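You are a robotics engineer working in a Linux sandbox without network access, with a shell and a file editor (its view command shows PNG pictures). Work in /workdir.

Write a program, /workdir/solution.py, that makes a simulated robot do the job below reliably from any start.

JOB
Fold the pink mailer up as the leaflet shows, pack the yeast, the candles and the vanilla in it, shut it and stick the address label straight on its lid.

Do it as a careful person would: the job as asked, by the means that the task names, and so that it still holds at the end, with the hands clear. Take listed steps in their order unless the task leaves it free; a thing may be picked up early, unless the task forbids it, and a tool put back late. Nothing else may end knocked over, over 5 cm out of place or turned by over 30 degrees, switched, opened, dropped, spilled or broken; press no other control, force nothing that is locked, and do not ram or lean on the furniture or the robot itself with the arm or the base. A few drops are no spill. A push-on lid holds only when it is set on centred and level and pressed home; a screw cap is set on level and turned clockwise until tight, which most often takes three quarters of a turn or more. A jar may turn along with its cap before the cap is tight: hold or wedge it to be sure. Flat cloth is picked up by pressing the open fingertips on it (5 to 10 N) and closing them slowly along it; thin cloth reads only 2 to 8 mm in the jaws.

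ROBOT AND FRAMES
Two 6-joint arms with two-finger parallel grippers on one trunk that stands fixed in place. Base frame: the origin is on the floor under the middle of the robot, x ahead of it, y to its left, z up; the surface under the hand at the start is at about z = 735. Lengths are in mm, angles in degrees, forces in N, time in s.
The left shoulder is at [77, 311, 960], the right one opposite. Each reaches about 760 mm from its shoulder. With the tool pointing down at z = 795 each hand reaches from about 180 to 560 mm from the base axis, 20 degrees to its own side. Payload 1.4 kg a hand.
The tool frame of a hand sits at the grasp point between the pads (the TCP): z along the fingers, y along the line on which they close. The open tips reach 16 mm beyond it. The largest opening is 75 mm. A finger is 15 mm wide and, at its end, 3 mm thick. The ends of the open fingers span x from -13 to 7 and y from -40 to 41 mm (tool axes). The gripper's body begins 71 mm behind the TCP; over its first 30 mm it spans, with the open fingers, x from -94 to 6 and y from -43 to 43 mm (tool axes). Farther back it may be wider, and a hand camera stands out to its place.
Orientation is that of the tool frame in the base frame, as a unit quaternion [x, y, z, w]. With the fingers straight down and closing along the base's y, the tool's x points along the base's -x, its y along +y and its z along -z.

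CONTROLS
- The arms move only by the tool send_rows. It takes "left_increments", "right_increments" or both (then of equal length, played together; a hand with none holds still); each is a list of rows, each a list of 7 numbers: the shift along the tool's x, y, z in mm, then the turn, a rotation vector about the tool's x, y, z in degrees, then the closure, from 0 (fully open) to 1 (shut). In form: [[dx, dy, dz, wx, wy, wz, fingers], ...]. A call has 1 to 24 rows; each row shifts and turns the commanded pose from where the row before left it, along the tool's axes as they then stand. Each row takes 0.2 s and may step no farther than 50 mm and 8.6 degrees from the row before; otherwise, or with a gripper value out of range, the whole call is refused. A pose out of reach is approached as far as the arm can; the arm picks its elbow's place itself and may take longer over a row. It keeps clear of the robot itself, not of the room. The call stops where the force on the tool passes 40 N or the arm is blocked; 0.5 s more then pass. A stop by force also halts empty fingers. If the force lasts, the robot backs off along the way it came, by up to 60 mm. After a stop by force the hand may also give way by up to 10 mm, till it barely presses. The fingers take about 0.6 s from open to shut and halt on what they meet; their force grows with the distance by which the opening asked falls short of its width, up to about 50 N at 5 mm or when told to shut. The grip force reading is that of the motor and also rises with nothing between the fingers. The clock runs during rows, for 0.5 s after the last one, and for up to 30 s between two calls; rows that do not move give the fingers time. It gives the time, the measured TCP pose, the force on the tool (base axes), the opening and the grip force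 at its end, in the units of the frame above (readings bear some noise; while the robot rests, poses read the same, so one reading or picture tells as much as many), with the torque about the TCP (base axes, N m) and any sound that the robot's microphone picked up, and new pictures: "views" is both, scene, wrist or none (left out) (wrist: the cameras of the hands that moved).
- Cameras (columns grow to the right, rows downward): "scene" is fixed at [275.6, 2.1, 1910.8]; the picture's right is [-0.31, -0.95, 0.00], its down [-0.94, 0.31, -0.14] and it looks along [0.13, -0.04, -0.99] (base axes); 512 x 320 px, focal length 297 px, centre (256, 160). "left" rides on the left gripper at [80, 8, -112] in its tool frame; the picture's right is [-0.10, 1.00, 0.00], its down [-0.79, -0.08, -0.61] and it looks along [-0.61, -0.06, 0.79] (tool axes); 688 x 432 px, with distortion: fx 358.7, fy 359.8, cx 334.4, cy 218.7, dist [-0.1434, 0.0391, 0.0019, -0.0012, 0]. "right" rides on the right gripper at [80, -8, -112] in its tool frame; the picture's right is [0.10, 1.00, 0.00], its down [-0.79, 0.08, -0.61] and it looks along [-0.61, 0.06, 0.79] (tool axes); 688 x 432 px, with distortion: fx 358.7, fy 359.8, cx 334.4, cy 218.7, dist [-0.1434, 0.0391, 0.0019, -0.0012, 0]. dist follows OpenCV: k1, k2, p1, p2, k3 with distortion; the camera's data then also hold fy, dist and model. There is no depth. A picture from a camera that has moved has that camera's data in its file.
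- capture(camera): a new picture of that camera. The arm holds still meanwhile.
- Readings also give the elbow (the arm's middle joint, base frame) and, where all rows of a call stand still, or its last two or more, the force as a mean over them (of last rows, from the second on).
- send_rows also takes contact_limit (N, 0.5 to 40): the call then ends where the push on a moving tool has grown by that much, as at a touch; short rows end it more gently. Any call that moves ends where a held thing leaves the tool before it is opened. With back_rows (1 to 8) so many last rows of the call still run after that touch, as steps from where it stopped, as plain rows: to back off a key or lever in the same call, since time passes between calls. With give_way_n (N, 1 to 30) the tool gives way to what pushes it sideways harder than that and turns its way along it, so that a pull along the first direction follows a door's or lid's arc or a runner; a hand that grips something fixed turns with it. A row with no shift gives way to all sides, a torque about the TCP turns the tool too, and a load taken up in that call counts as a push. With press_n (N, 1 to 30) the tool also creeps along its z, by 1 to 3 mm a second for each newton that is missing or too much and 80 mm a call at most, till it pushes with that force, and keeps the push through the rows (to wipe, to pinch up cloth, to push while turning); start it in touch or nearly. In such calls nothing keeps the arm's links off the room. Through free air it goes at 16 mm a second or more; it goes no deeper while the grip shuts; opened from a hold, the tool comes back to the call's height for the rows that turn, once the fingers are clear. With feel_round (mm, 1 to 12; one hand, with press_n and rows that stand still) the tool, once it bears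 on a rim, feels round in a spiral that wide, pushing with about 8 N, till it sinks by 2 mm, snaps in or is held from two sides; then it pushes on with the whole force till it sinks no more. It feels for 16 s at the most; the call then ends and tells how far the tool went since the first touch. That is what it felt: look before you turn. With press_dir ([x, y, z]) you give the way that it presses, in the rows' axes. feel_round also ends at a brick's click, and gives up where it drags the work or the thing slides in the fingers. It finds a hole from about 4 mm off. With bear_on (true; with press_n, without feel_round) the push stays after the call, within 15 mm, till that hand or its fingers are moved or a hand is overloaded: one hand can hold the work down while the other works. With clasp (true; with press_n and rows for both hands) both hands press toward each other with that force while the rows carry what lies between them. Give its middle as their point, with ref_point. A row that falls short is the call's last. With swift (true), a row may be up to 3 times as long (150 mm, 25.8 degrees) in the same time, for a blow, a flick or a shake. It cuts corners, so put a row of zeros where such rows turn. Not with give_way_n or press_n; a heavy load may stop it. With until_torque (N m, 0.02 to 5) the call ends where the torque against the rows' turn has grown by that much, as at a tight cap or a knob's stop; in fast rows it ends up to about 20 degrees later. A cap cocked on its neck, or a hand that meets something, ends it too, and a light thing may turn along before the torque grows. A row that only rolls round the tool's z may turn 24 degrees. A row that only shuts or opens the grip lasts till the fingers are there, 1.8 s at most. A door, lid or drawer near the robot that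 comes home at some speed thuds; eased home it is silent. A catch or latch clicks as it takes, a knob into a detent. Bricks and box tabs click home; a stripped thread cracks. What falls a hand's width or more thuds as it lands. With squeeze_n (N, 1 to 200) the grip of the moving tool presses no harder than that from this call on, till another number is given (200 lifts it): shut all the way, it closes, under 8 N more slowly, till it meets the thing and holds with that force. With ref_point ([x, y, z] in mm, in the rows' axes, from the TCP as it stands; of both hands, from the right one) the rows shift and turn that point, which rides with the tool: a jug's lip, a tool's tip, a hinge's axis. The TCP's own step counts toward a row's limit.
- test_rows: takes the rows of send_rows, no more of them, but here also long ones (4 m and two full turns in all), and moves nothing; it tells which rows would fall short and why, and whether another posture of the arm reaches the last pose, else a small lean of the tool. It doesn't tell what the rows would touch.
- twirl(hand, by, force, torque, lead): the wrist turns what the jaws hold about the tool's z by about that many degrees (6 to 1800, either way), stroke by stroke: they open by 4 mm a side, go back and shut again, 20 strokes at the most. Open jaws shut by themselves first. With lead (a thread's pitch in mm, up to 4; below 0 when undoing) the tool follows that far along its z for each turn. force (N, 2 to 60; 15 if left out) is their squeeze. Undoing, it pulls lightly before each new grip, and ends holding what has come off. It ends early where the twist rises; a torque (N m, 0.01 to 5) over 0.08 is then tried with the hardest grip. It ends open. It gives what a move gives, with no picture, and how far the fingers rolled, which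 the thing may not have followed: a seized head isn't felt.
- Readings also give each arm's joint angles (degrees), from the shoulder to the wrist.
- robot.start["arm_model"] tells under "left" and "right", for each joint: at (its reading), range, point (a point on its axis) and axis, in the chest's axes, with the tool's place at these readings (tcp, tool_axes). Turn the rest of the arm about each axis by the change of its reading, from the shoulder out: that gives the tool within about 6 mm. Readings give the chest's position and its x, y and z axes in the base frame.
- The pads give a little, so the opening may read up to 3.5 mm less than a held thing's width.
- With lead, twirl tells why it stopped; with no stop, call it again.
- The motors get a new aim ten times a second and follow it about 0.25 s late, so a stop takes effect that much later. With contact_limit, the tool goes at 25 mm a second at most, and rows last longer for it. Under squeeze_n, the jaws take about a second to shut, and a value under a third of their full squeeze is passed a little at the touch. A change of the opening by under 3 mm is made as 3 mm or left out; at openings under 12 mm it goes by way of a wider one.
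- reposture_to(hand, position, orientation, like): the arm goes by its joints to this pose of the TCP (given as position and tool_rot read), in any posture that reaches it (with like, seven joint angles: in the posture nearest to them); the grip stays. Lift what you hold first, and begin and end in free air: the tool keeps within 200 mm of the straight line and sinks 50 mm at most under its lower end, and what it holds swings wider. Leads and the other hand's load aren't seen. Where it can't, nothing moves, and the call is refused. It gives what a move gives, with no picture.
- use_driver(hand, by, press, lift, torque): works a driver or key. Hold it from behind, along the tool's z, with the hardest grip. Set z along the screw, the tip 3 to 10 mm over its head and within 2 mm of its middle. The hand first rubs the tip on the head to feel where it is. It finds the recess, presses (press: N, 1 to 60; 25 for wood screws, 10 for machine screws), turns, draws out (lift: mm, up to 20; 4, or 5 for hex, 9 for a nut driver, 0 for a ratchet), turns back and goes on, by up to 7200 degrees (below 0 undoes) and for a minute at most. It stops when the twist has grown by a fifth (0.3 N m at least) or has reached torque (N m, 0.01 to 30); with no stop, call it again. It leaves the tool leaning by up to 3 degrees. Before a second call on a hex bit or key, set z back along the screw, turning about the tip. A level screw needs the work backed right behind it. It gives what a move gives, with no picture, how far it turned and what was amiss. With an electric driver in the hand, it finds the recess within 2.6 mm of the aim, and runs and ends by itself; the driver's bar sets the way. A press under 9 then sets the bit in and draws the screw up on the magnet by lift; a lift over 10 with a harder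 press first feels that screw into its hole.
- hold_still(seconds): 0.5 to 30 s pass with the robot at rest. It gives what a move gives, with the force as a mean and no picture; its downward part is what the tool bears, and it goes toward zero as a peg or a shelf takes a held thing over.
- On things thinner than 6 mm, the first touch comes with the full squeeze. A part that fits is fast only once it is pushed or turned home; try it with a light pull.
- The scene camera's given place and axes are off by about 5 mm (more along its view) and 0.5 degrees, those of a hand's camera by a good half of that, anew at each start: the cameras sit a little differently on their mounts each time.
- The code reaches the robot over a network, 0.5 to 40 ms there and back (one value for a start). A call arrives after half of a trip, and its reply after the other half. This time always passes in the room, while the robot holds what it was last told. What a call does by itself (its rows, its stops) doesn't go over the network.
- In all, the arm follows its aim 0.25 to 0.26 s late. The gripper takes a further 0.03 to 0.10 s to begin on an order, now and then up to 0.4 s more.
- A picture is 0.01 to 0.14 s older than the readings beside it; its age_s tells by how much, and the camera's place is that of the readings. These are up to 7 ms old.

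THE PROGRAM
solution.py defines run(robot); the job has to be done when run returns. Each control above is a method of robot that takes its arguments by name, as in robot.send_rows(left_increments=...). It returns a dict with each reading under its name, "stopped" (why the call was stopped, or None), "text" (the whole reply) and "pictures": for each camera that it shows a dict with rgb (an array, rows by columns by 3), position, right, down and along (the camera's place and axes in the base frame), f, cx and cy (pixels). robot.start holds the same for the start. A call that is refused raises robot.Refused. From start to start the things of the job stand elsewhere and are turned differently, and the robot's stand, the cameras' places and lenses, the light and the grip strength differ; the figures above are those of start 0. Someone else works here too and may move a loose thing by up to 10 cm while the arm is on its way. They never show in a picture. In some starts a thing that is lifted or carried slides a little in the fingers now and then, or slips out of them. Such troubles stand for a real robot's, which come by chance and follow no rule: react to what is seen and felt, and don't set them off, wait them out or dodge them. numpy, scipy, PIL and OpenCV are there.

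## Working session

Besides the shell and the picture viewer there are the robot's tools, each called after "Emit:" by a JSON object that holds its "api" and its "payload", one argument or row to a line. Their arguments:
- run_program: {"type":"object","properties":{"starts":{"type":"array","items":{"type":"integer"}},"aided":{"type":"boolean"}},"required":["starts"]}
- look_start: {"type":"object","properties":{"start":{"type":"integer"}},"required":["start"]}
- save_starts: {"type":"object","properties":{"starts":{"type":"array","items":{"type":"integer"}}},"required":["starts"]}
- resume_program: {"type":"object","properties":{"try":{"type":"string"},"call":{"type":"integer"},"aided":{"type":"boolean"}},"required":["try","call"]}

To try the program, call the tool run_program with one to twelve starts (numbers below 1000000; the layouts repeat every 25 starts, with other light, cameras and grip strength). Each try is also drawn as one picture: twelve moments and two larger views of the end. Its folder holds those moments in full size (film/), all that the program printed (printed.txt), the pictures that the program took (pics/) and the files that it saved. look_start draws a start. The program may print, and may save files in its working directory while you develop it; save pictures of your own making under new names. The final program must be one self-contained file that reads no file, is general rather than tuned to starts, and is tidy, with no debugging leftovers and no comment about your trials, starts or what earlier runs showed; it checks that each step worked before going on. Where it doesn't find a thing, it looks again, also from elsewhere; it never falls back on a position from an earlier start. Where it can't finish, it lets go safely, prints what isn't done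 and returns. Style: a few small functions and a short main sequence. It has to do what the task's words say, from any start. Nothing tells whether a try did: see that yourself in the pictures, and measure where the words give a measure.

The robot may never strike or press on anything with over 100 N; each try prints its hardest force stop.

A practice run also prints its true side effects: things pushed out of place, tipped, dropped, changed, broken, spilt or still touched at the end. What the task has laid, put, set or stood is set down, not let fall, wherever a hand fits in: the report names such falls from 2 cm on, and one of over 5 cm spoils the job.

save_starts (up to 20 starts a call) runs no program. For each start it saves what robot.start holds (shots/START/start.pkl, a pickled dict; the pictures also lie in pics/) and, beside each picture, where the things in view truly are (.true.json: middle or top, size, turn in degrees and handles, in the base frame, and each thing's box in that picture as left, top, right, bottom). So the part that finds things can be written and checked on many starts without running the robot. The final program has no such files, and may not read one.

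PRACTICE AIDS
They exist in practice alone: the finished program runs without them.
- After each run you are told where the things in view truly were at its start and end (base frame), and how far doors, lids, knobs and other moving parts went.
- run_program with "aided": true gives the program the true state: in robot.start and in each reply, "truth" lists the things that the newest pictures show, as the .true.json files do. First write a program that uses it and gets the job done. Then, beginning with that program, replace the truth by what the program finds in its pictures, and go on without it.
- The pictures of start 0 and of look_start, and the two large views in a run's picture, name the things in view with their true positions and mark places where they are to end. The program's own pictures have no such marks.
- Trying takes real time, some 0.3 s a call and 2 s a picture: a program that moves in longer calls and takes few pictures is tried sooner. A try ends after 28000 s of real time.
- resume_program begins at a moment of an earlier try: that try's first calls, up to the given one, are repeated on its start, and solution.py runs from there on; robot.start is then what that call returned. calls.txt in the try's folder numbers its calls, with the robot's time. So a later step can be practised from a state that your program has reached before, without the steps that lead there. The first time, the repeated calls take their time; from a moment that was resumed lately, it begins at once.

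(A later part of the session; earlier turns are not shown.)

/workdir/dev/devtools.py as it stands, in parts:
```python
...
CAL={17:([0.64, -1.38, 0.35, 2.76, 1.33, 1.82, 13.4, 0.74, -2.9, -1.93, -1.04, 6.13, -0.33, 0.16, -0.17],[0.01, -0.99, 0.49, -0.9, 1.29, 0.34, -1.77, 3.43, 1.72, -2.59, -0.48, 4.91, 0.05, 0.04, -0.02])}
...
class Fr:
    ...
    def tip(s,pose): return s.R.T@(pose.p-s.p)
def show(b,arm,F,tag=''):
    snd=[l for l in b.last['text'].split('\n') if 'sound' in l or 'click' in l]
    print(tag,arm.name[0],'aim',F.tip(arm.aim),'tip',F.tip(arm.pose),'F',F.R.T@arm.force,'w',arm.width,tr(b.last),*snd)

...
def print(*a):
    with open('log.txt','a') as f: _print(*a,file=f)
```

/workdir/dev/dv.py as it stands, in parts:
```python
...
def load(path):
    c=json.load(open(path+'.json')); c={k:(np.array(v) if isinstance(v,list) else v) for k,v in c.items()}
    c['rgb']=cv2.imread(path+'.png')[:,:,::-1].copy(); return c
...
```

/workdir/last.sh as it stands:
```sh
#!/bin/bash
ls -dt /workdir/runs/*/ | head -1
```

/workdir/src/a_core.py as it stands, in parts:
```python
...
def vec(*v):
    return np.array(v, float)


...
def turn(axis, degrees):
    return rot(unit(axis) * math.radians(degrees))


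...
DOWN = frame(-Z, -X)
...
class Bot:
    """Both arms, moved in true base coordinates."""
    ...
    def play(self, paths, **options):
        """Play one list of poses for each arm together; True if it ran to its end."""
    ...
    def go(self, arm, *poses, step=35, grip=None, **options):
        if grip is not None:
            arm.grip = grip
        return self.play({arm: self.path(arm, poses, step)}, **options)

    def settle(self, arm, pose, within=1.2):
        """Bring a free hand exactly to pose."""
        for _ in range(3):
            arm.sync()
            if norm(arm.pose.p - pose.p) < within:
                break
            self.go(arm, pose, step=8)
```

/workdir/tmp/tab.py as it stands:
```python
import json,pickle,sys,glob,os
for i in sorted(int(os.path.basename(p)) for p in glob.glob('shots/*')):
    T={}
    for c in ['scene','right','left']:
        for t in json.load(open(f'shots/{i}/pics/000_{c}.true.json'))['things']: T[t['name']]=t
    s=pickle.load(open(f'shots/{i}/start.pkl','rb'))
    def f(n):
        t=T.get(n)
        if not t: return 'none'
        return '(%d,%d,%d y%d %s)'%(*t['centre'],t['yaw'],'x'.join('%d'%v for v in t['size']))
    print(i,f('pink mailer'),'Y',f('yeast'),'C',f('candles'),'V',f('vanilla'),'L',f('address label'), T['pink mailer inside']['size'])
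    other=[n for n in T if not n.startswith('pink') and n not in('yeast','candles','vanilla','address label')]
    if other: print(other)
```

```bash
cd /workdir; d=$(./last.sh); echo $d; cat $d/log.txt
```

```text
/workdir/runs/011_start17/
down ["y-50 z735: 256 robot's body", "y-50 z810: 172 robot's body", "y-200 z735: 256 robot's body", "y-200 z810: 172 robot's body"]
z90 ["y-50 z735: 232 robot's body", "y-50 z810: 220 robot's body", "y-200 z735: 232 robot's body", "y-200 z810: 220 robot's body"]
z-90 ['y-50 z735: 412 he shoulder)', 'y-50 z810: 412 he shoulder)', "y-200 z735: 232 robot's body", "y-200 z810: 220 robot's body"]
z140 ["y-50 z735: 280 robot's body", "y-50 z810: 244 robot's body", "y-200 z735: 280 robot's body", "y-200 z810: 244 robot's body"]
t30 ["y-50 z735: 328 robot's body", "y-50 z810: 196 robot's body", "y-200 z735: 328 robot's body", "y-200 z810: 256 robot's body"]
t30z90 ["y-50 z735: 268 robot's body", "y-50 z810: 268 robot's body", "y-200 z735: 268 robot's body", "y-200 z810: 268 robot's body"]
t60z90 ["y-50 z735: 388 robot's body", "y-50 z810: 304 robot's body", "y-200 z735: 412 robot's body", "y-200 z810: 304 robot's body"]
right hand would fall short: row 10, 11, 12, 13, 14, 15, 16, 17, 18, 19, 20, 21, 22, 23, 24 (row 10: the arm would meet the robot's body; short by 11.0 mm and 0.0 degrees; no clear posture reaches the last pose from here)
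 l aim [40. 60.  3.] tip [37.9 59.4  3.5] F [-2.4  1.   7.1] w 59.9 M386,-38,737 y-1 t0
 l aim [20. 60.  3.] tip [20.5 56.9  4.8] F [ 4.9 -1.9  4.9] w 59.9 M375,-39,736 y0 t0
 l aim [20. 60.  3.] tip [21.5 56.9  3.4] F [ 2.8 -0.9 13.1] w 59.9 M375,-39,736 y0 t0
[-1.   0.  -0.2] [ 0.2  0.  -1. ]
STOP None ['right hand out of reach, approached as far as the arm can: row 16 (row 16: the arm would meet the other arm; short by 15.0 mm and 4.0 degrees)']
 r aim [-142.7  -60.7    5. ] tip [-142.4  -60.1    5.2] F [ 0.8  1.3 -0.7] w 75.1 M375,-39,736 y0 t0
 r aim [-131.  -60.   -4.] tip [-129.3  -56.8   -2.3] F [-2.6 -1.2 -1.1] w 75.1 M375,-39,736 y0 t0
 r aim [-100.4  -60.    38.9] tip [-107.7  -54.7   33.1] F [-0.9 -0.1  0.6] w 75.1 M376,-39,736 y0 t0
STOP None ['right hand out of reach, approached as far as the arm can: row 10 (row 10: the arm would meet the other arm; short by 3.0 mm and 0.0 degrees)']
45 r aim [-106.4  -53.2   35.1] tip [-106.5  -53.3   35.2] F [-0.7 -0.3 -1.6] w 75.1 M376,-39,736 y0 t0
45 r aim [-106.4  -53.2   35.1] tip [-106.4  -53.3   35.7] F [-0.3  0.2 -0.8] w 75.1 M376,-39,736 y0 t0
STOP None ['right hand out of reach, approached as far as the arm can: row 1 (row 1: the arm would meet the other arm; short by 5.0 mm and 2.0 degrees)']
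```

```bash
cd /workdir && cat src/a_core.py
```

```text
import math
from collections import namedtuple

import cv2
import numpy as np
from scipy.ndimage import map_coordinates
from scipy.spatial.transform import Rotation

TABLE = 735.0
CARD = 3.0
X, Y, Z = np.eye(3)
JOINTS = [0, 1, 3, 4, 5, 6]
TIP = np.array([2.0, 0.0, 16.0])  # between the fingertips, from the TCP

# Where the fingertips are, the tool's axes, and the force that the tips exert.
Pose = namedtuple("Pose", "p R f", defaults=[np.zeros(3)])


class Failed(Exception):
    """A step that could not be done."""


def vec(*v):
    return np.array(v, float)


def norm(v):
    return float(np.linalg.norm(v))


def unit(v):
    return np.asarray(v, float) / norm(v)


def rot(v):
    return cv2.Rodrigues(np.asarray(v, float))[0]


def rotvec(R):
    return Rotation.from_matrix(R).as_rotvec()


def turn(axis, degrees):
    return rot(unit(axis) * math.radians(degrees))


def frame(z, x):
    """Tool axes with the fingers along z and the camera's side toward x."""
    z = unit(z)
    x = unit(np.asarray(x, float) - z * np.dot(z, x))
    return np.stack([x, np.cross(z, x), z], 1)


DOWN = frame(-Z, -X)


def between(a, b, step, swing):
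    """Poses from a (left out) to b, at most step mm and swing degrees apart."""
    w = rotvec(b.R @ a.R.T)
    n = math.ceil(max(0.1, norm(b.p - a.p) / step, math.degrees(norm(w)) / swing, norm(b.f - a.f) / 2.5))
    return [Pose(a.p + (b.p - a.p) * s, rot(w * s) @ a.R, a.f + (b.f - a.f) * s) for s in np.arange(1, n + 1) / n]


class Arm:
    """One arm: its kinematics, its calibration and what it was last told."""

    SAG = vec(0, 0.08, 0.0, 0.7, 0.7, 1.5)  # unread give, degrees per N m of weight
    GIVE = np.degrees(1e-3 / vec(80, 80, 80, 10, 10, 10))  # the motors' give, degrees per N mm
    BAND = vec(0.26, 0.82, 0.55, 0.58, 0.52, 0.42)  # by how much friction holds each joint back

    def __init__(self, name, start):
        model, chest = start["arm_model"][name], vec(*start["chest position"])
        self.name, self.side = name, 1 if name == "left" else -1
        self.q0 = vec(*model["at"])[JOINTS]
        self.limits = np.array(model["range"])[JOINTS]
        self.points = np.array(model["point"])[JOINTS] + chest
        self.axes = [unit(model["axis"][j]) for j in JOINTS]
        self.tool = Rotation.from_matrix(np.array(model["tool_axes"]).T).as_matrix()
        self.tip = vec(*model["tcp"]) + chest + self.tool @ TIP
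        self.cal = np.zeros(15)  # joint offsets, base shift, camera shift, camera turn
        self.grip = 0.0
        self.point = np.zeros(3)  # the point of the hand that poses refer to, from TIP
        self.read(start)
        self.rebase()
        picture = start["pictures"][name]
        p, R, _ = self.reading
        axes = np.stack([picture[k] for k in ("right", "down", "along")], 1)
        self.mount = R.T @ (picture["position"] - p), R.T @ axes

    def read(self, reply):
        key = self.name + "_"
        self.q = vec(*reply[key + "joint angles"])[JOINTS]
        R = Rotation.from_quat(reply[key + "tool_rot"]).as_matrix()
        self.reading = Pose(vec(*reply[key + "position"]) + R @ TIP, R)
        self.force = vec(*reply[key + "wrist_force"])
        self.width = reply[key + "gripper_width"]

    def rebase(self):
        """After a stop the command restarts from where the hand is."""
        self.q_sent, self.q_aim, self.push = self.q, self.q, np.zeros(3)
        self.bias, self.lag = np.zeros(6), np.zeros(6)

    def sync(self):
        """Take the present place as the aim; right only where the hand bears just its planned push."""
        self.bias += self.q_aim - self.q
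        self.q_aim = self.q

    def chain(self, q):
        R, t, points, axes = np.eye(3), np.zeros(3), [], []
        for axis, point, angle in zip(self.axes, self.points, np.radians(q - self.q0)):
            points.append(R @ point + t)
            axes.append(R @ axis)
            R = R @ rot(axis * angle)
            t = points[-1] - R @ point
        return R @ self.tip + t, R @ self.tool, np.array(points), np.array(axes)

    def sag(self, q):
        p, R, points, axes = self.chain(q)
        centres = np.vstack([(points[1:4] + points[2:5]) / 2, points[5], p + R @ vec(-37, 0, -111)])
        moments = np.cumsum((centres * vec(1.2, 0.9, 0.4, 0.35, 0.7)[:, None])[::-1], 0)[::-1]
        levers = moments - points[1:] * vec(3.55, 2.35, 1.45, 1.05, 0.7)[:, None]
        return self.SAG * 9.81e-3 * vec(0, *(axes[1:, 1] * levers[:, 0] - axes[1:, 0] * levers[:, 1]))

    def true_pose(self, q, cal=None, sag=None):
        cal = self.cal if cal is None else cal
        p, R = self.chain(q + cal[:6] + (self.sag(q) if sag is None else sag))[:2]
        return Pose(p + cal[6:9], R)

    @property
    def pose(self):
        p, R, _ = self.true_pose(self.q)
        return Pose(p + R @ self.point + self.reading.p - self.chain(self.q)[0], R)

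    @property
    def aim(self):
        p, R, _ = self.true_pose(self.q_aim)
        return Pose(p + R @ self.point, R, self.push)

    def solve(self, pose, q):
        """Joint readings that truly put the tool at pose, and by how much they miss it."""
        for i in range(40):
            if i < 3 or i % 4 == 0:
                offset = self.cal[:6] + self.sag(q)
            p, R, points, axes = self.chain(q + offset)
            miss = np.r_[pose.p - pose.R @ self.point - self.cal[6:9] - p, 200 * rotvec(pose.R @ R.T)]
            if norm(miss) < 0.1:
                break
            J = np.hstack([np.cross(axes, p - points), 200 * axes]).T
            step = np.degrees(np.linalg.solve(J.T @ J + 10 * np.eye(6), J.T @ miss))
            q = np.clip(q + step * min(1, 25 / abs(step).max()), self.limits[:, 0] + 3, self.limits[:, 1] - 3)
        return q, norm(miss)

    def rows(self, poses):
        """Rows for send_rows that pass through poses, with friction and the pushes made up for."""
        rows = []
        for pose in poses:
            q, miss = self.solve(pose, self.q_aim)
            if miss > 3:
                print("MISS", self.name, round(miss), pose.p, q)
            self.lag = np.clip(self.lag + (q - self.q_aim) / 0.08, -1, 1)
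            self.q_aim, self.push = q, pose.f
            p, R, points, axes = self.chain(q)
            give = self.GIVE * (np.cross(axes, p + R @ self.point - points) @ pose.f)
            q = q + self.bias + self.BAND * self.lag + give
            q = np.clip(q, self.limits[:, 0] + 0.5, self.limits[:, 1] - 0.5)
            a, b = (Pose(p - R @ TIP, R) for p, R, *_ in (self.chain(self.q_sent), self.chain(q)))
            for c in between(a, b, 49, 8.5):
                rows.append([*map(float, a.R.T @ (c.p - a.p)), *map(float, np.degrees(rotvec(a.R.T @ c.R))), self.grip])
                a = c
            self.q_sent = q
        return rows


class Bot:
    """Both arms, moved in true base coordinates."""

    def __init__(self, robot):
        self.robot, self.last, self.stops = robot, robot.start, 0
        self.left, self.right = self.arms = Arm("left", robot.start), Arm("right", robot.start)

    def note(self, reply):
        self.last = reply
        for arm in self.arms:
            arm.read(reply)

    def play(self, paths, **options):
        """Play one list of poses for each arm together; True if it ran to its end."""
        rows = {arm: arm.rows(poses) for arm, poses in paths.items()}
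        n = max(map(len, rows.values()))
        for i in range(0, n, 24):
            part = {arm.name + "_increments": (r + [[0.0] * 6 + [arm.grip]] * n)[i:min(n, i + 24)] for arm, r in rows.items()}
            self.note(self.robot.send_rows(**part, **options))
            if self.last["stopped"] or "out of reach" in self.last["text"]:
                print("STOP", self.last["stopped"], [l for l in self.last["text"].split("\n") if "reach" in l])
                for arm in paths:
                    arm.rebase()
                self.stops += 1
                if self.stops > 2:
                    raise Failed("stopped")
                return False
        return True

    def path(self, arm, poses, step):
        out, at = [], arm.aim
        for pose in poses:
            out += between(at, pose, step, min(6.0, step))
            at = pose
        return out

    def go(self, arm, *poses, step=35, grip=None, **options):
        if grip is not None:
            arm.grip = grip
        return self.play({arm: self.path(arm, poses, step)}, **options)

    def settle(self, arm, pose, within=1.2):
        """Bring a free hand exactly to pose."""
        for _ in range(3):
            arm.sync()
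            if norm(arm.pose.p - pose.p) < within:
                break
            self.go(arm, pose, step=8)
```

```bash
cd /workdir && cat dev/devtools.py dev/e5.py dev/e6.py; ls runs; ls shots/17 shots/17/pics
```

```text
np.set_printoptions(precision=1, suppress=True, linewidth=200)
CAL={17:([0.64, -1.38, 0.35, 2.76, 1.33, 1.82, 13.4, 0.74, -2.9, -1.93, -1.04, 6.13, -0.33, 0.16, -0.17],[0.01, -0.99, 0.49, -0.9, 1.29, 0.34, -1.77, 3.43, 1.72, -2.59, -0.48, 4.91, 0.05, 0.04, -0.02])}
SHORT={'pink mailer '+k:v for k,v in {'left inner wall':'Li','left wall top':'Lt','left outer wall':'Lo','right inner wall':'Ri','right wall top':'Rt','right outer wall':'Ro','front wall':'F','back wall':'B','left front ear':'eLF','right front ear':'eRF','left back ear':'eLB','right back ear':'eRB','lid':'lid','left lid wing':'wL','right lid wing':'wR'}.items()}
def tr(reply):
    o=[]
    for t in reply.get('truth') or []:
        if 'now' in t and abs(t['now'])>.9: o.append('%s=%.0f'%(SHORT.get(t['name'],t['name']),t['now']))
        elif t['name']=='pink mailer': o.insert(0,'M%d,%d,%d y%.0f t%s'%(*t['centre'],t['yaw']+90,t['tilt']))
    return ' '.join(o)
class Fr:
    def __init__(s,p,yaw): s.p=vec(p[0],p[1],TABLE); s.R=turn(Z,yaw)
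    def __call__(s,tip,R,f=(0,0,0)): return Pose(s.p+s.R@vec(*tip),s.R@R,s.R@vec(*f))
    def tip(s,pose): return s.R.T@(pose.p-s.p)
def show(b,arm,F,tag=''):
    snd=[l for l in b.last['text'].split('\n') if 'sound' in l or 'click' in l]
    print(tag,arm.name[0],'aim',F.tip(arm.aim),'tip',F.tip(arm.pose),'F',F.R.T@arm.force,'w',arm.width,tr(b.last),*snd)

_print=print; LOG=[]
def print(*a):
    with open('log.txt','a') as f: _print(*a,file=f)
def run(robot):
    b=Bot(robot); L,R=b.arms; L.cal,R.cal=map(np.array,CAL[17]); F=Fr((386,-38),-1)
    b.go(R,F((0,-50,140),DOWN),F((0,-50,20),DOWN),grip=1); b.settle(R,F((0,-50,20),DOWN))
    b.go(R,F((0,-50,3),DOWN),F((0,-50,3),DOWN,(0,0,-12)),step=5); show(b,R,F)
    T=turn(X,-7)@DOWN; L.point=vec(0,37.5,0); print(T[:,2])
    b.go(L,F((0,250,100),T),F((0,250,20),T),grip=0); show(b,L,F); b.settle(L,F((0,250,12),T)); show(b,L,F)
    for z,f in((5,0),(0,1)): b.go(L,F((0,250,z),T,(0,0,-f)),step=5); show(b,L,F)
    for y,f in((244,1),(241,2),(241,5)): b.go(L,F((0,y,0),T,(0,-f,-1)),step=4); show(b,L,F)
    robot.capture(camera='left')
    for a in(.5,1,2,3,4,6,10,15,20,30,45,60,75,90):
        a=math.radians(a); r=143; d=vec(0,math.cos(a),math.sin(a))
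        b.go(L,F(vec(0,98,0)+r*d,T,-d*5),step=4); show(b,L,F,'%.0f'%math.degrees(a))
        if L.pose.p[1]<L.aim.p[1]-9: break
    robot.capture(camera='left')
    robot.capture(camera='scene')
    b.go(L,F((0,260,160),T),step=8); show(b,L,F)
    b.note(robot.hold_still(seconds=5)); print(tr(robot.capture(camera='scene')))
def mail(b):
    t=[t for t in b.last['truth'] if t['name']=='pink mailer'][0]; return Fr(t['centre'],t['yaw']+90)
def run(robot):
    b=Bot(robot); L,R=b.arms; L.cal,R.cal=map(np.array,CAL[17]); F=mail(b)
    probe(b)
    T=turn(Z,-60)@DOWN
    b.go(L,F((40,60,140),T),F((40,60,15),T),grip=0.2)
    b.go(L,F((40,60,3),T),F((40,60,3),T,(0,0,-5)),step=5); show(b,L,F)
    b.go(L,F((20,60,3),T,(-2,0,-5)),step=5); show(b,L,F)
    b.go(L,F((20,60,3),T,(0,0,-12)),step=5); show(b,L,F)
    F=mail(b)
    T=turn(Y,-10)@turn(Z,90)@DOWN; R.point=vec(0,37.5,0); print(T[:,1],T[:,2])
    b.go(R,F((-142,-60,150),T),F((-142,-60,10),T),grip=0); b.settle(R,F((-142,-60,5),T)); show(b,R,F)
    b.go(R,F((-142,-60,-4),T),F((-131,-60,-4),T,(2,0,0)),step=4); show(b,R,F)
    def P(a,r,f=0,T=T):
        a=math.radians(a); d=vec(-math.cos(a),0,math.sin(a)); return F(vec(-61.5,-60,0)+r*d,T,-d*f)
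    b.go(R,P(5,69,3),P(15,67,3),P(30,62,1),P(45,55),step=4); show(b,R,F)
    for a in(45,60,75,90,105,120,140):
        b.go(R,*[P(x,55) for x in range(a-30,a+1,10)],step=8); show(b,R,F,a)
        b.note(robot.hold_still(seconds=1)); show(b,R,F,a)
        b.go(R,*[P(x,55) for x in range(a,max(10,a-60),-10)],step=8); show(b,R,F,'back')
    b.note(robot.hold_still(seconds=10)); show(b,R,F)
    b.note(robot.hold_still(seconds=30)); show(b,R,F)
    robot.capture(camera='right')

import re
def probe(b):
    R=b.right
    for name,T in (('down',DOWN),('z90',turn(Z,90)@DOWN),('z-90',turn(Z,-90)@DOWN),('z140',turn(Z,140)@DOWN),('t30',turn(Y,-30)@DOWN),('t30z90',turn(Y,-30)@turn(Z,90)@DOWN),('t60z90',turn(Y,-60)@turn(Z,90)@DOWN)):
        out=[]
        for y in(-50,-200):
          for z in(735,810):
            p0,R0=R.reading.p-R.reading.R@TIP,R.reading.R; p1=vec(400,y,z)-T@TIP
            rows=[[*map(float,R0.T@(p1-p0)),*map(float,np.degrees(rotvec(R0.T@T))),0.]]+[[*map(float,T.T@vec(-12,0,0)),0,0,0,0.]]*23
            r=b.robot.test_rows(right_increments=rows)
            m=re.search(r'row (\d+): ([^;]*)',r['text'])
            out.append('y%d z%d: %s'%(y,z,'%d %s'%(400-12*(int(m[1])-2),m[2][-12:]) if m else 'ok'))
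        print(name,out)
    print(r['text'][:600])
002_start1
004_start17
005_start1
005_start17
006_start17
007_start17
007_start3
008_start17
009_start17
010_start17
011_start17
shots/17:
pics
start.pkl

shots/17/pics:
000_left.json
000_left.png
000_left.true.json
000_right.json
000_right.png
000_right.true.json
000_scene.json
000_scene.png
000_scene.true.json
```

View /workdir/start0/pics/000_scene.png

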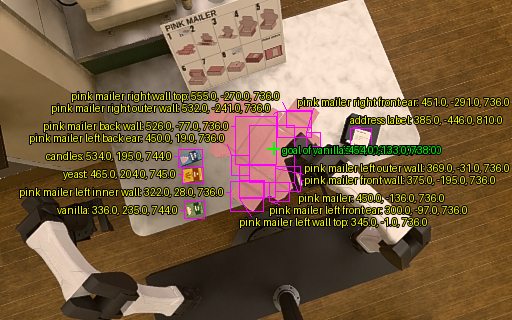

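```bash
cd /workdir && ls runs/011_start17 runs/011_start17/film; cat runs/011_start17/log.txt | tail -40; python tmp/tab.py; cat shots/17/pics/000_scene.true.json | head -c 5000
```

```text
runs/011_start17:
calls.txt
film
film.png
log.txt
pics
printed.txt
solution.py

runs/011_start17/film:
00_0s.png
01_0s.png
02_6s.png
03_6s.png
04_12s.png
05_12s.png
06_17s.png
07_17s.png
08_23s.png
09_23s.png
10_28s.png
11_28s.png
down ["y-50 z735: 256 robot's body", "y-50 z810: 172 robot's body", "y-200 z735: 256 robot's body", "y-200 z810: 172 robot's body"]
z90 ["y-50 z735: 232 robot's body", "y-50 z810: 220 robot's body", "y-200 z735: 232 robot's body", "y-200 z810: 220 robot's body"]
z-90 ['y-50 z735: 412 he shoulder)', 'y-50 z810: 412 he shoulder)', "y-200 z735: 232 robot's body", "y-200 z810: 220 robot's body"]
z140 ["y-50 z735: 280 robot's body", "y-50 z810: 244 robot's body", "y-200 z735: 280 robot's body", "y-200 z810: 244 robot's body"]
t30 ["y-50 z735: 328 robot's body", "y-50 z810: 196 robot's body", "y-200 z735: 328 robot's body", "y-200 z810: 256 robot's body"]
t30z90 ["y-50 z735: 268 robot's body", "y-50 z810: 268 robot's body", "y-200 z735: 268 robot's body", "y-200 z810: 268 robot's body"]
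t60z90 ["y-50 z735: 388 robot's body", "y-50 z810: 304 robot's body", "y-200 z735: 412 robot's body", "y-200 z810: 304 robot's body"]
right hand would fall short: row 10, 11, 12, 13, 14, 15, 16, 17, 18, 19, 20, 21, 22, 23, 24 (row 10: the arm would meet the robot's body; short by 11.0 mm and 0.0 degrees; no clear posture reaches the last pose from here)
 l aim [40. 60.  3.] tip [37.9 59.4  3.5] F [-2.4  1.   7.1] w 59.9 M386,-38,737 y-1 t0
 l aim [20. 60.  3.] tip [20.5 56.9  4.8] F [ 4.9 -1.9  4.9] w 59.9 M375,-39,736 y0 t0
 l aim [20. 60.  3.] tip [21.5 56.9  3.4] F [ 2.8 -0.9 13.1] w 59.9 M375,-39,736 y0 t0
[-1.   0.  -0.2] [ 0.2  0.  -1. ]
STOP None ['right hand out of reach, approached as far as the arm can: row 16 (row 16: the arm would meet the other arm; short by 15.0 mm and 4.0 degrees)']
 r aim [-142.7  -60.7    5. ] tip [-142.4  -60.1    5.2] F [ 0.8  1.3 -0.7] w 75.1 M375,-39,736 y0 t0
 r aim [-131.  -60.   -4.] tip [-129.3  -56.8   -2.3] F [-2.6 -1.2 -1.1] w 75.1 M375,-39,736 y0 t0
 r aim [-100.4  -60.    38.9] tip [-107.7  -54.7   33.1] F [-0.9 -0.1  0.6] w 75.1 M376,-39,736 y0 t0
STOP None ['right hand out of reach, approached as far as the arm can: row 10 (row 10: the arm would meet the other arm; short by 3.0 mm and 0.0 degrees)']
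45 r aim [-106.4  -53.2   35.1] tip [-106.5  -53.3   35.2] F [-0.7 -0.3 -1.6] w 75.1 M376,-39,736 y0 t0
45 r aim [-106.4  -53.2   35.1] tip [-106.4  -53.3   35.7] F [-0.3  0.2 -0.8] w 75.1 M376,-39,736 y0 t0
STOP None ['right hand out of reach, approached as far as the arm can: row 1 (row 1: the arm would meet the other arm; short by 5.0 mm and 2.0 degrees)']
0 (450,-136,736 y-52 196x123x3) Y (465,204,745 y171 50x75x20) C (534,195,744 y-178 42x85x18) V (336,235,744 y178 46x66x18) L (385,-446,810 y-125 60x85x0) [152.0, 96.0]
1 (391,-69,736 y-83 196x123x3) Y (578,170,745 y99 50x75x20) C (449,262,744 y11 42x85x18) V (396,413,744 y-90 46x66x18) L (490,-453,810 y-80 60x85x0) [152.0, 96.0]
['label feeder']
2 (309,-169,736 y-77 196x123x3) Y (358,117,745 y114 50x75x20) C (503,75,744 y116 42x85x18) V (468,225,744 y-129 46x66x18) L (524,-518,810 y-114 60x85x0) [152.0, 96.0]
3 (382,5,736 y-113 196x123x3) Y (298,354,745 y163 50x75x20) C (481,305,744 y-7 42x85x18) V (388,366,744 y167 46x66x18) L (472,-430,810 y-69 60x85x0) [152.0, 96.0]
['label feeder']
4 (399,-134,736 y-99 196x123x3) Y (363,223,745 y1 50x75x20) C (603,79,744 y158 42x85x18) V (546,172,744 y-99 46x66x18) L (614,-447,810 y-73 60x85x0) [152.0, 96.0]
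5 (363,-24,736 y-100 196x123x3) Y (548,262,745 y13 50x75x20) C (566,140,744 y83 42x85x18) V (385,369,744 y170 46x66x18) L (566,-453,810 y-100 60x85x0) [152.0, 96.0]
6 (383,-192,736 y-83 196x123x3) Y (295,108,745 y147 50x75x20) C (421,176,744 y-90 42x85x18) V (507,62,744 y-38 46x66x18) L (539,-505,810 y-95 60x85x0) [152.0, 96.0]
7 (452,-126,736 y-113 196x123x3) Y (469,168,745 y-178 50x75x20) C (558,294,744 y99 42x85x18) V (409,275,744 y-66 46x66x18) L (447,-478,810 y-94 60x85x0) [152.0, 96.0]
['label feeder']
8 (411,-176,736 y-78 196x123x3) Y (304,128,745 y-82 50x75x20) C (416,163,744 y112 42x85x18) V (461,253,744 y-14 46x66x18) L (552,-428,810 y-102 60x85x0) [152.0, 96.0]
9 (382,-182,736 y-76 196x123x3) Y (300,159,745 y-30 50x75x20) C (451,85,744 y-122 42x85x18) V (473,313,744 y-58 46x66x18) L (469,-546,810 y-69 60x85x0) [152.0, 96.0]
10 (457,-227,736 y28 196x123x3) Y (320,173,745 y-141 50x75x20) C (419,194,744 y1 42x85x18) V (576,197,744 y154 46x66x18) L (385,-492,810 y-118 60x85x0) [152.0, 96.0]
11 (397,-89,736 y-116 196x123x3) Y (420,229,745 y170 50x75x20) C (587,216,744 y68 42x85x18) V (386,410,744 y-99 46x66x18) L (536,-382,810 y-97 60x85x0) [152.0, 96.0]
['label feeder']
12 (447,-50,736 y119 196x123x3) Y (507,299,745 y-166 50x75x20) C (430,240,744 y-8 42x85x18) V (379,360,744 y115 46x66x18) L (318,-480,810 y-104 60x85x0) [152.0, 96.0]
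['label feeder']
13 (372,-216,736 y-63 196x123x3) Y (324,123,745 y178 50x75x20) C (503,85,744 y140 42x85x18) V (411,217,744 y141 46x66x18) L (526,-568,810 y-94 60x85x0) [152.0, 96.0]
14 (420,-182,736 y-102 196x123x3) Y (336,168,745 y-173 50x75x20) C (621,150,744 y-17 42x85x18) V (368,313,744 y-98 46x66x18) L (408,-504,810 y-72 60x85x0) [152.0, 96.0]
15 (435,-192,736 y-109 196x123x3) Y (372,35,745 y122 50x75x20) C (534,110,744 y-85 42x85x18) V (481,240,744 y100 46x66x18) L (518,-521,810 y-88 60x85x0) [152.0, 96.0]
16 (423,-97,736 y-66 196x123x3) Y (325,271,745 y148 50x75x20) C (470,403,744 y-42 42x85x18) V (480,281,744 y-64 46x66x18) L (447,-411,810 y-126 60x85x0) [152.0, 96.0]
['label feeder']
17 (386,-38,736 y-91 196x123x3) Y (507,184,745 y140 50x75x20) C (479,285,744 y82 42x85x18) V (474,392,744 y102 46x66x18) L (432,-404,810 y-98 60x85x0) [152.0, 96.0]
['label feeder']
18 (317,-53,736 y-97 196x123x3) Y (418,411,745 y-24 50x75x20) C (462,224,744 y106 42x85x18) V (319,394,744 y-59 46x66x18) L (466,-380,810 y-80 60x85x0) [152.0, 96.0]
19 (394,-218,736 y-94 196x123x3) Y (445,95,745 y78 50x75x20) C (570,93,744 y107 42x85x18) V (394,261,744 y-10 46x66x18) L (608,-491,810 y-68 60x85x0) [152.0, 96.0]
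20 (342,-192,736 y-112 196x123x3) Y (298,50,745 y-136 50x75x20) C (451,266,744 y44 42x85x18) V (283,217,744 y24 46x66x18) L (473,-581,810 y-92 60x85x0) [152.0, 96.0]
21 (421,-56,736 y-98 196x123x3) Y (366,287,745 y-111 50x75x20) C (562,166,744 y-168 42x85x18) V (502,378,744 y163 46x66x18) L (392,-428,810 y-68 60x85x0) [152.0, 96.0]
22 (303,-134,736 y-104 196x123x3) Y (331,208,745 y154 50x75x20) C (554,47,744 y-40 42x85x18) V (438,194,744 y15 46x66x18) L (448,-524,810 y-112 60x85x0) [152.0, 96.0]
23 (410,-183,736 y-104 196x123x3) Y (331,130,745 y25 50x75x20) C (594,62,744 y-138 42x85x18) V (476,150,744 y-73 46x66x18) L (566,-504,810 y-70 60x85x0) [152.0, 96.0]
24 (341,-194,736 y-97 196x123x3) Y (484,104,745 y-133 50x75x20) C (503,339,744 y47 42x85x18) V (477,223,744 y-43 46x66x18) L (464,-554,810 y-53 60x85x0) [152.0, 96.0]
{"time_s": 0.0, "things": [{"name": "pink mailer", "centre": [386.0, -38.0, 736.0], "size": [196.0, 123.0, 3.0], "yaw": -91.0, "tilt": 0, "foot_top_z": [735.0, 738.0], "box": [195, 170, 277, 228]}, {"name": "yeast", "centre": [507.0, 184.0, 745.0], "size": [50.0, 75.0, 20.0], "yaw": 140.0, "tilt": 0, "foot_top_z": [735.0, 755.0], "box": [150, 126, 182, 158]}, {"name": "pink mailer inside", "top": [390.0, -38.0, 738.0], "size": [152.0, 96.0], "yaw": -91.0}, {"name": "candles", "centre": [479.0, 285.0, 744.0], "size": [42.0, 85.0, 18.0], "yaw": 82.0, "tilt": 0, "foot_top_z": [735.0, 753.0], "box": [114, 131, 137, 162]}, {"name": "vanilla", "centre": [474.0, 392.0, 744.0], "size": [46.0, 66.0, 18.0], "yaw": 102.0, "tilt": 0, "foot_top_z": [735.0, 753.0], "box": [80, 129, 90, 154]}, {"name": "address label", "centre": [432.0, -404.0, 810.0], "size": [60.0, 85.0, 0.0], "yaw": -98.0, "tilt": 0, "foot_top_z": [809.0, 811.0], "box": [369, 178, 400, 217]}, {"name":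 "pink mailer left inner wall", "centre": [389.0, 170.0, 736.0], "handles": [[389.0, 196.0, 736.0]], "moves": "turns", "axis": [1.0, -0.01, 0.0], "pivot": [388.0, 136.0, 736.0], "now": 0.0, "shut_open": [90.0, 0.0], "box": [143, 163, 179, 207]}, {"name": "pink mailer left wall top", "centre": [388.0, 133.0, 736.0], "moves": "turns", "axis": [1.0, -0.01, 0.0], "pivot": [388.0, 129.0, 736.0], "now": 0.0, "shut_open": [90.0, 0.0], "box": [167, 166, 181, 208]}, {"name": "pink mailer left outer wall", "centre": [388.0, 95.0, 736.0], "moves": "turns", "axis": [1.0, -0.01, 0.0], "pivot": [387.0, 60.0, 736.0], "now": 0.0, "shut_open": [90.0, 0.0], "box": [169, 165, 206, 214]}, {"name": "pink mailer left front ear", "centre": [293.0, 86.0, 736.0], "handles": [[297.0, 107.0, 736.0]], "moves": "turns", "axis": [1.0, -0.01, 0.0], "pivot": [290.0, 58.0, 736.0], "now": -0.0, "shut_open": [90.0, 0.0], "box": [170, 211, 196, 239]}, {"name": "pink mailer left back ear", "centre": [482.0, 83.0, 736.0], "handles": [[478.0, 105.0, 736.0]], "moves": "turns", "axis": [1.0, -0.01, 0.0], "pivot": [484.0, 55.0, 736.0], "now": 0.0, "shut_open": [90.0, 0.0], "box": [188, 147, 213, 169]}, {"name": "label feeder", "centre": [472.0, -409.0, 772.0], "size": [120.0, 118.0, 75.0], "yaw": -98.0, "tilt": 0, "foot_top_z": [735.0, 810.0], "box": [354, 155, 416, 215]}, {"name": "pink mailer left lid wing", "centre": [578.0, 72.0, 736.0], "handles": [[591.0, 98.0, 736.0]], "moves": "turns", "axis": [1.0, -0.01, 0.0], "pivot": [576.0, 46.0, 736.0], "now": 0.0, "shut_open": [90.0, 0.0], "box": [199, 112, 224, 147]}, {"name": "pink mailer front wall", "centre": [290.0, -37.0, 736.0], "moves": "turns", "axis": [0.01, 1.0, 0.0], "pivot": [324.0, -37.0, 736.0], "now": 0.0, "shut_open": [90.0, 0.0], "box": [190, 214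, 268, 254]}, {"name": "pink mailer back wall", "centre": [482.0, -40.0, 736.0], "moves": "turns", "axis": [-0.01, -1.0, 0.0], "pivot": [447.0, -39.0, 736.0], "now": -0.0, "shut_open": [90.0, 0.0], "box": [207, 147, 281, 183]}, {"name": "pink mailer right inner wall", "centre": [383.0, -246.0, 736.0], "handles": [[382.0, -273.0, 736.0]], "moves": "turns", "axis": [-1.0, 0.01, 0.0], "pivot": [383.0, -212.0, 736.0], "now": 0.0, "shut_open": [90.0, 0.0], "box": [299, 189, 331, 236]}]}
```

View /workdir/runs/011_start17/film.png

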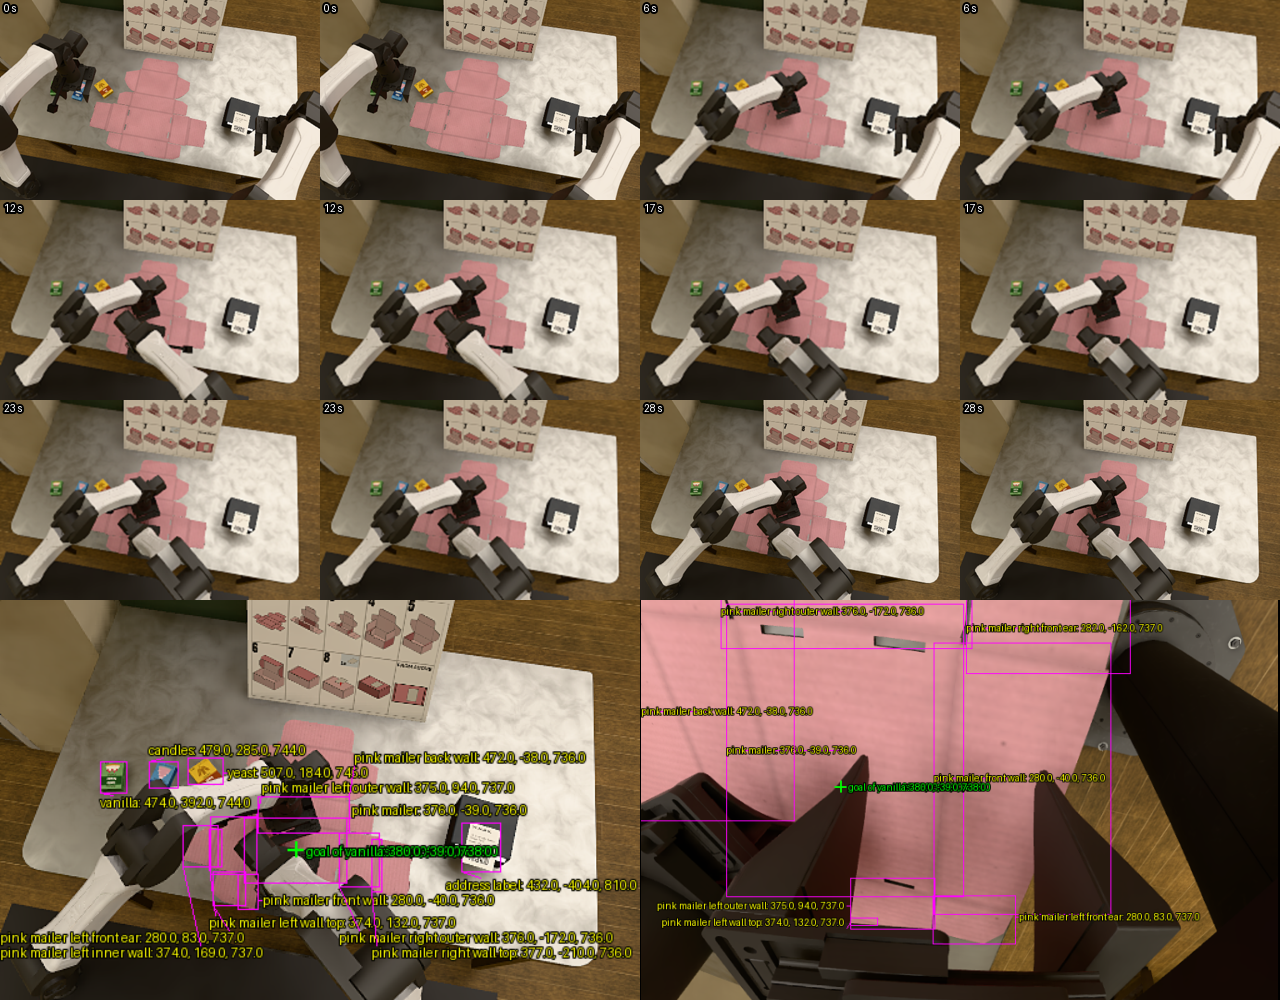

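```bash
cd /workdir && cat runs/011_start17/calls.txt | head -8; cat >> dev/devtools.py <<'EOF'
import pickle,glob,os
KEEP=('q_sent','q_aim','push','bias','lag','grip','point','cal')
def mail(b):
    t=[t for t in b.last['truth'] if t['name']=='pink mailer'][0]; return Fr(t['centre'],t['yaw']+90)
def devbot(robot,start,resume=None):
    class Shim: pass
    s=Shim(); s.start=pickle.load(open('/workdir/shots/%d/start.pkl'%start,'rb'))
    b=Bot(s); b.robot=robot; b.left.cal,b.right.cal=map(np.array,CAL[start]); b.note(robot.start)
    states={}
    if resume:
        states=pickle.load(open('/workdir/runs/%s/state.pkl'%resume,'rb')); t=robot.start['time_s']
        k=min(states,key=lambda k:abs(k-t)); print('resume',t,k)
        for a,d in zip(b.arms,states[k]): a.__dict__.update(d)
    note=b.note
    def rec(r):
        note(r); states[r['time_s']]=[{k:getattr(a,k) for k in KEEP} for a in b.arms]; pickle.dump(states,open('state.pkl','wb'))
    b.note=rec
    return b
EOF
cat > dev/e7.py <<'EOF'
def run(robot):
    b=devbot(robot,17); L,R=b.arms; F=mail(b)
    T0=turn(Z,90)@DOWN; T=turn(Y,-2.5)@T0; R.point=vec(0,-37.5,0); y=-40; x=-58.5
    b.go(R,F((x,y,150),T),F((x,y,15),T),grip=0); b.settle(R,F((x,y,10),T)); show(b,R,F)
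    b.go(R,F((x,y,3),T),F((x,y,3),T,(0,0,-12)),step=4); show(b,R,F)
    R.grip=1; b.play({R:[R.aim]*8},squeeze_n=5); show(b,R,F)
    w=R.width; a=R.aim; R.point=vec(0,-w/2,0); x=F.tip(R.aim)[0]
    for a in(0,3,6,10,15,20,30,40,50,60):
        b.go(R,F((x,y,3),turn(Y,a)@T0,(0,0,-12)),step=3); show(b,R,F,a)
    robot.capture(camera='right')
    R.grip=0; b.play({R:[R.aim]*4}); show(b,R,F)
    b.go(R,F((x+30,y,80),turn(Y,40)@T0),step=10); show(b,R,F)
    for s in(1,3,10): b.note(robot.hold_still(seconds=s)); show(b,R,F)
EOF
cat src/a_core.py dev/devtools.py dev/e7.py > solution.py
```

```text
1 0.1 s test_rows
2 0.1 s test_rows
3 0.1 s test_rows
4 0.1 s test_rows
5 0.2 s test_rows
6 0.2 s test_rows
7 0.2 s test_rows
8 0.2 s test_rows
```

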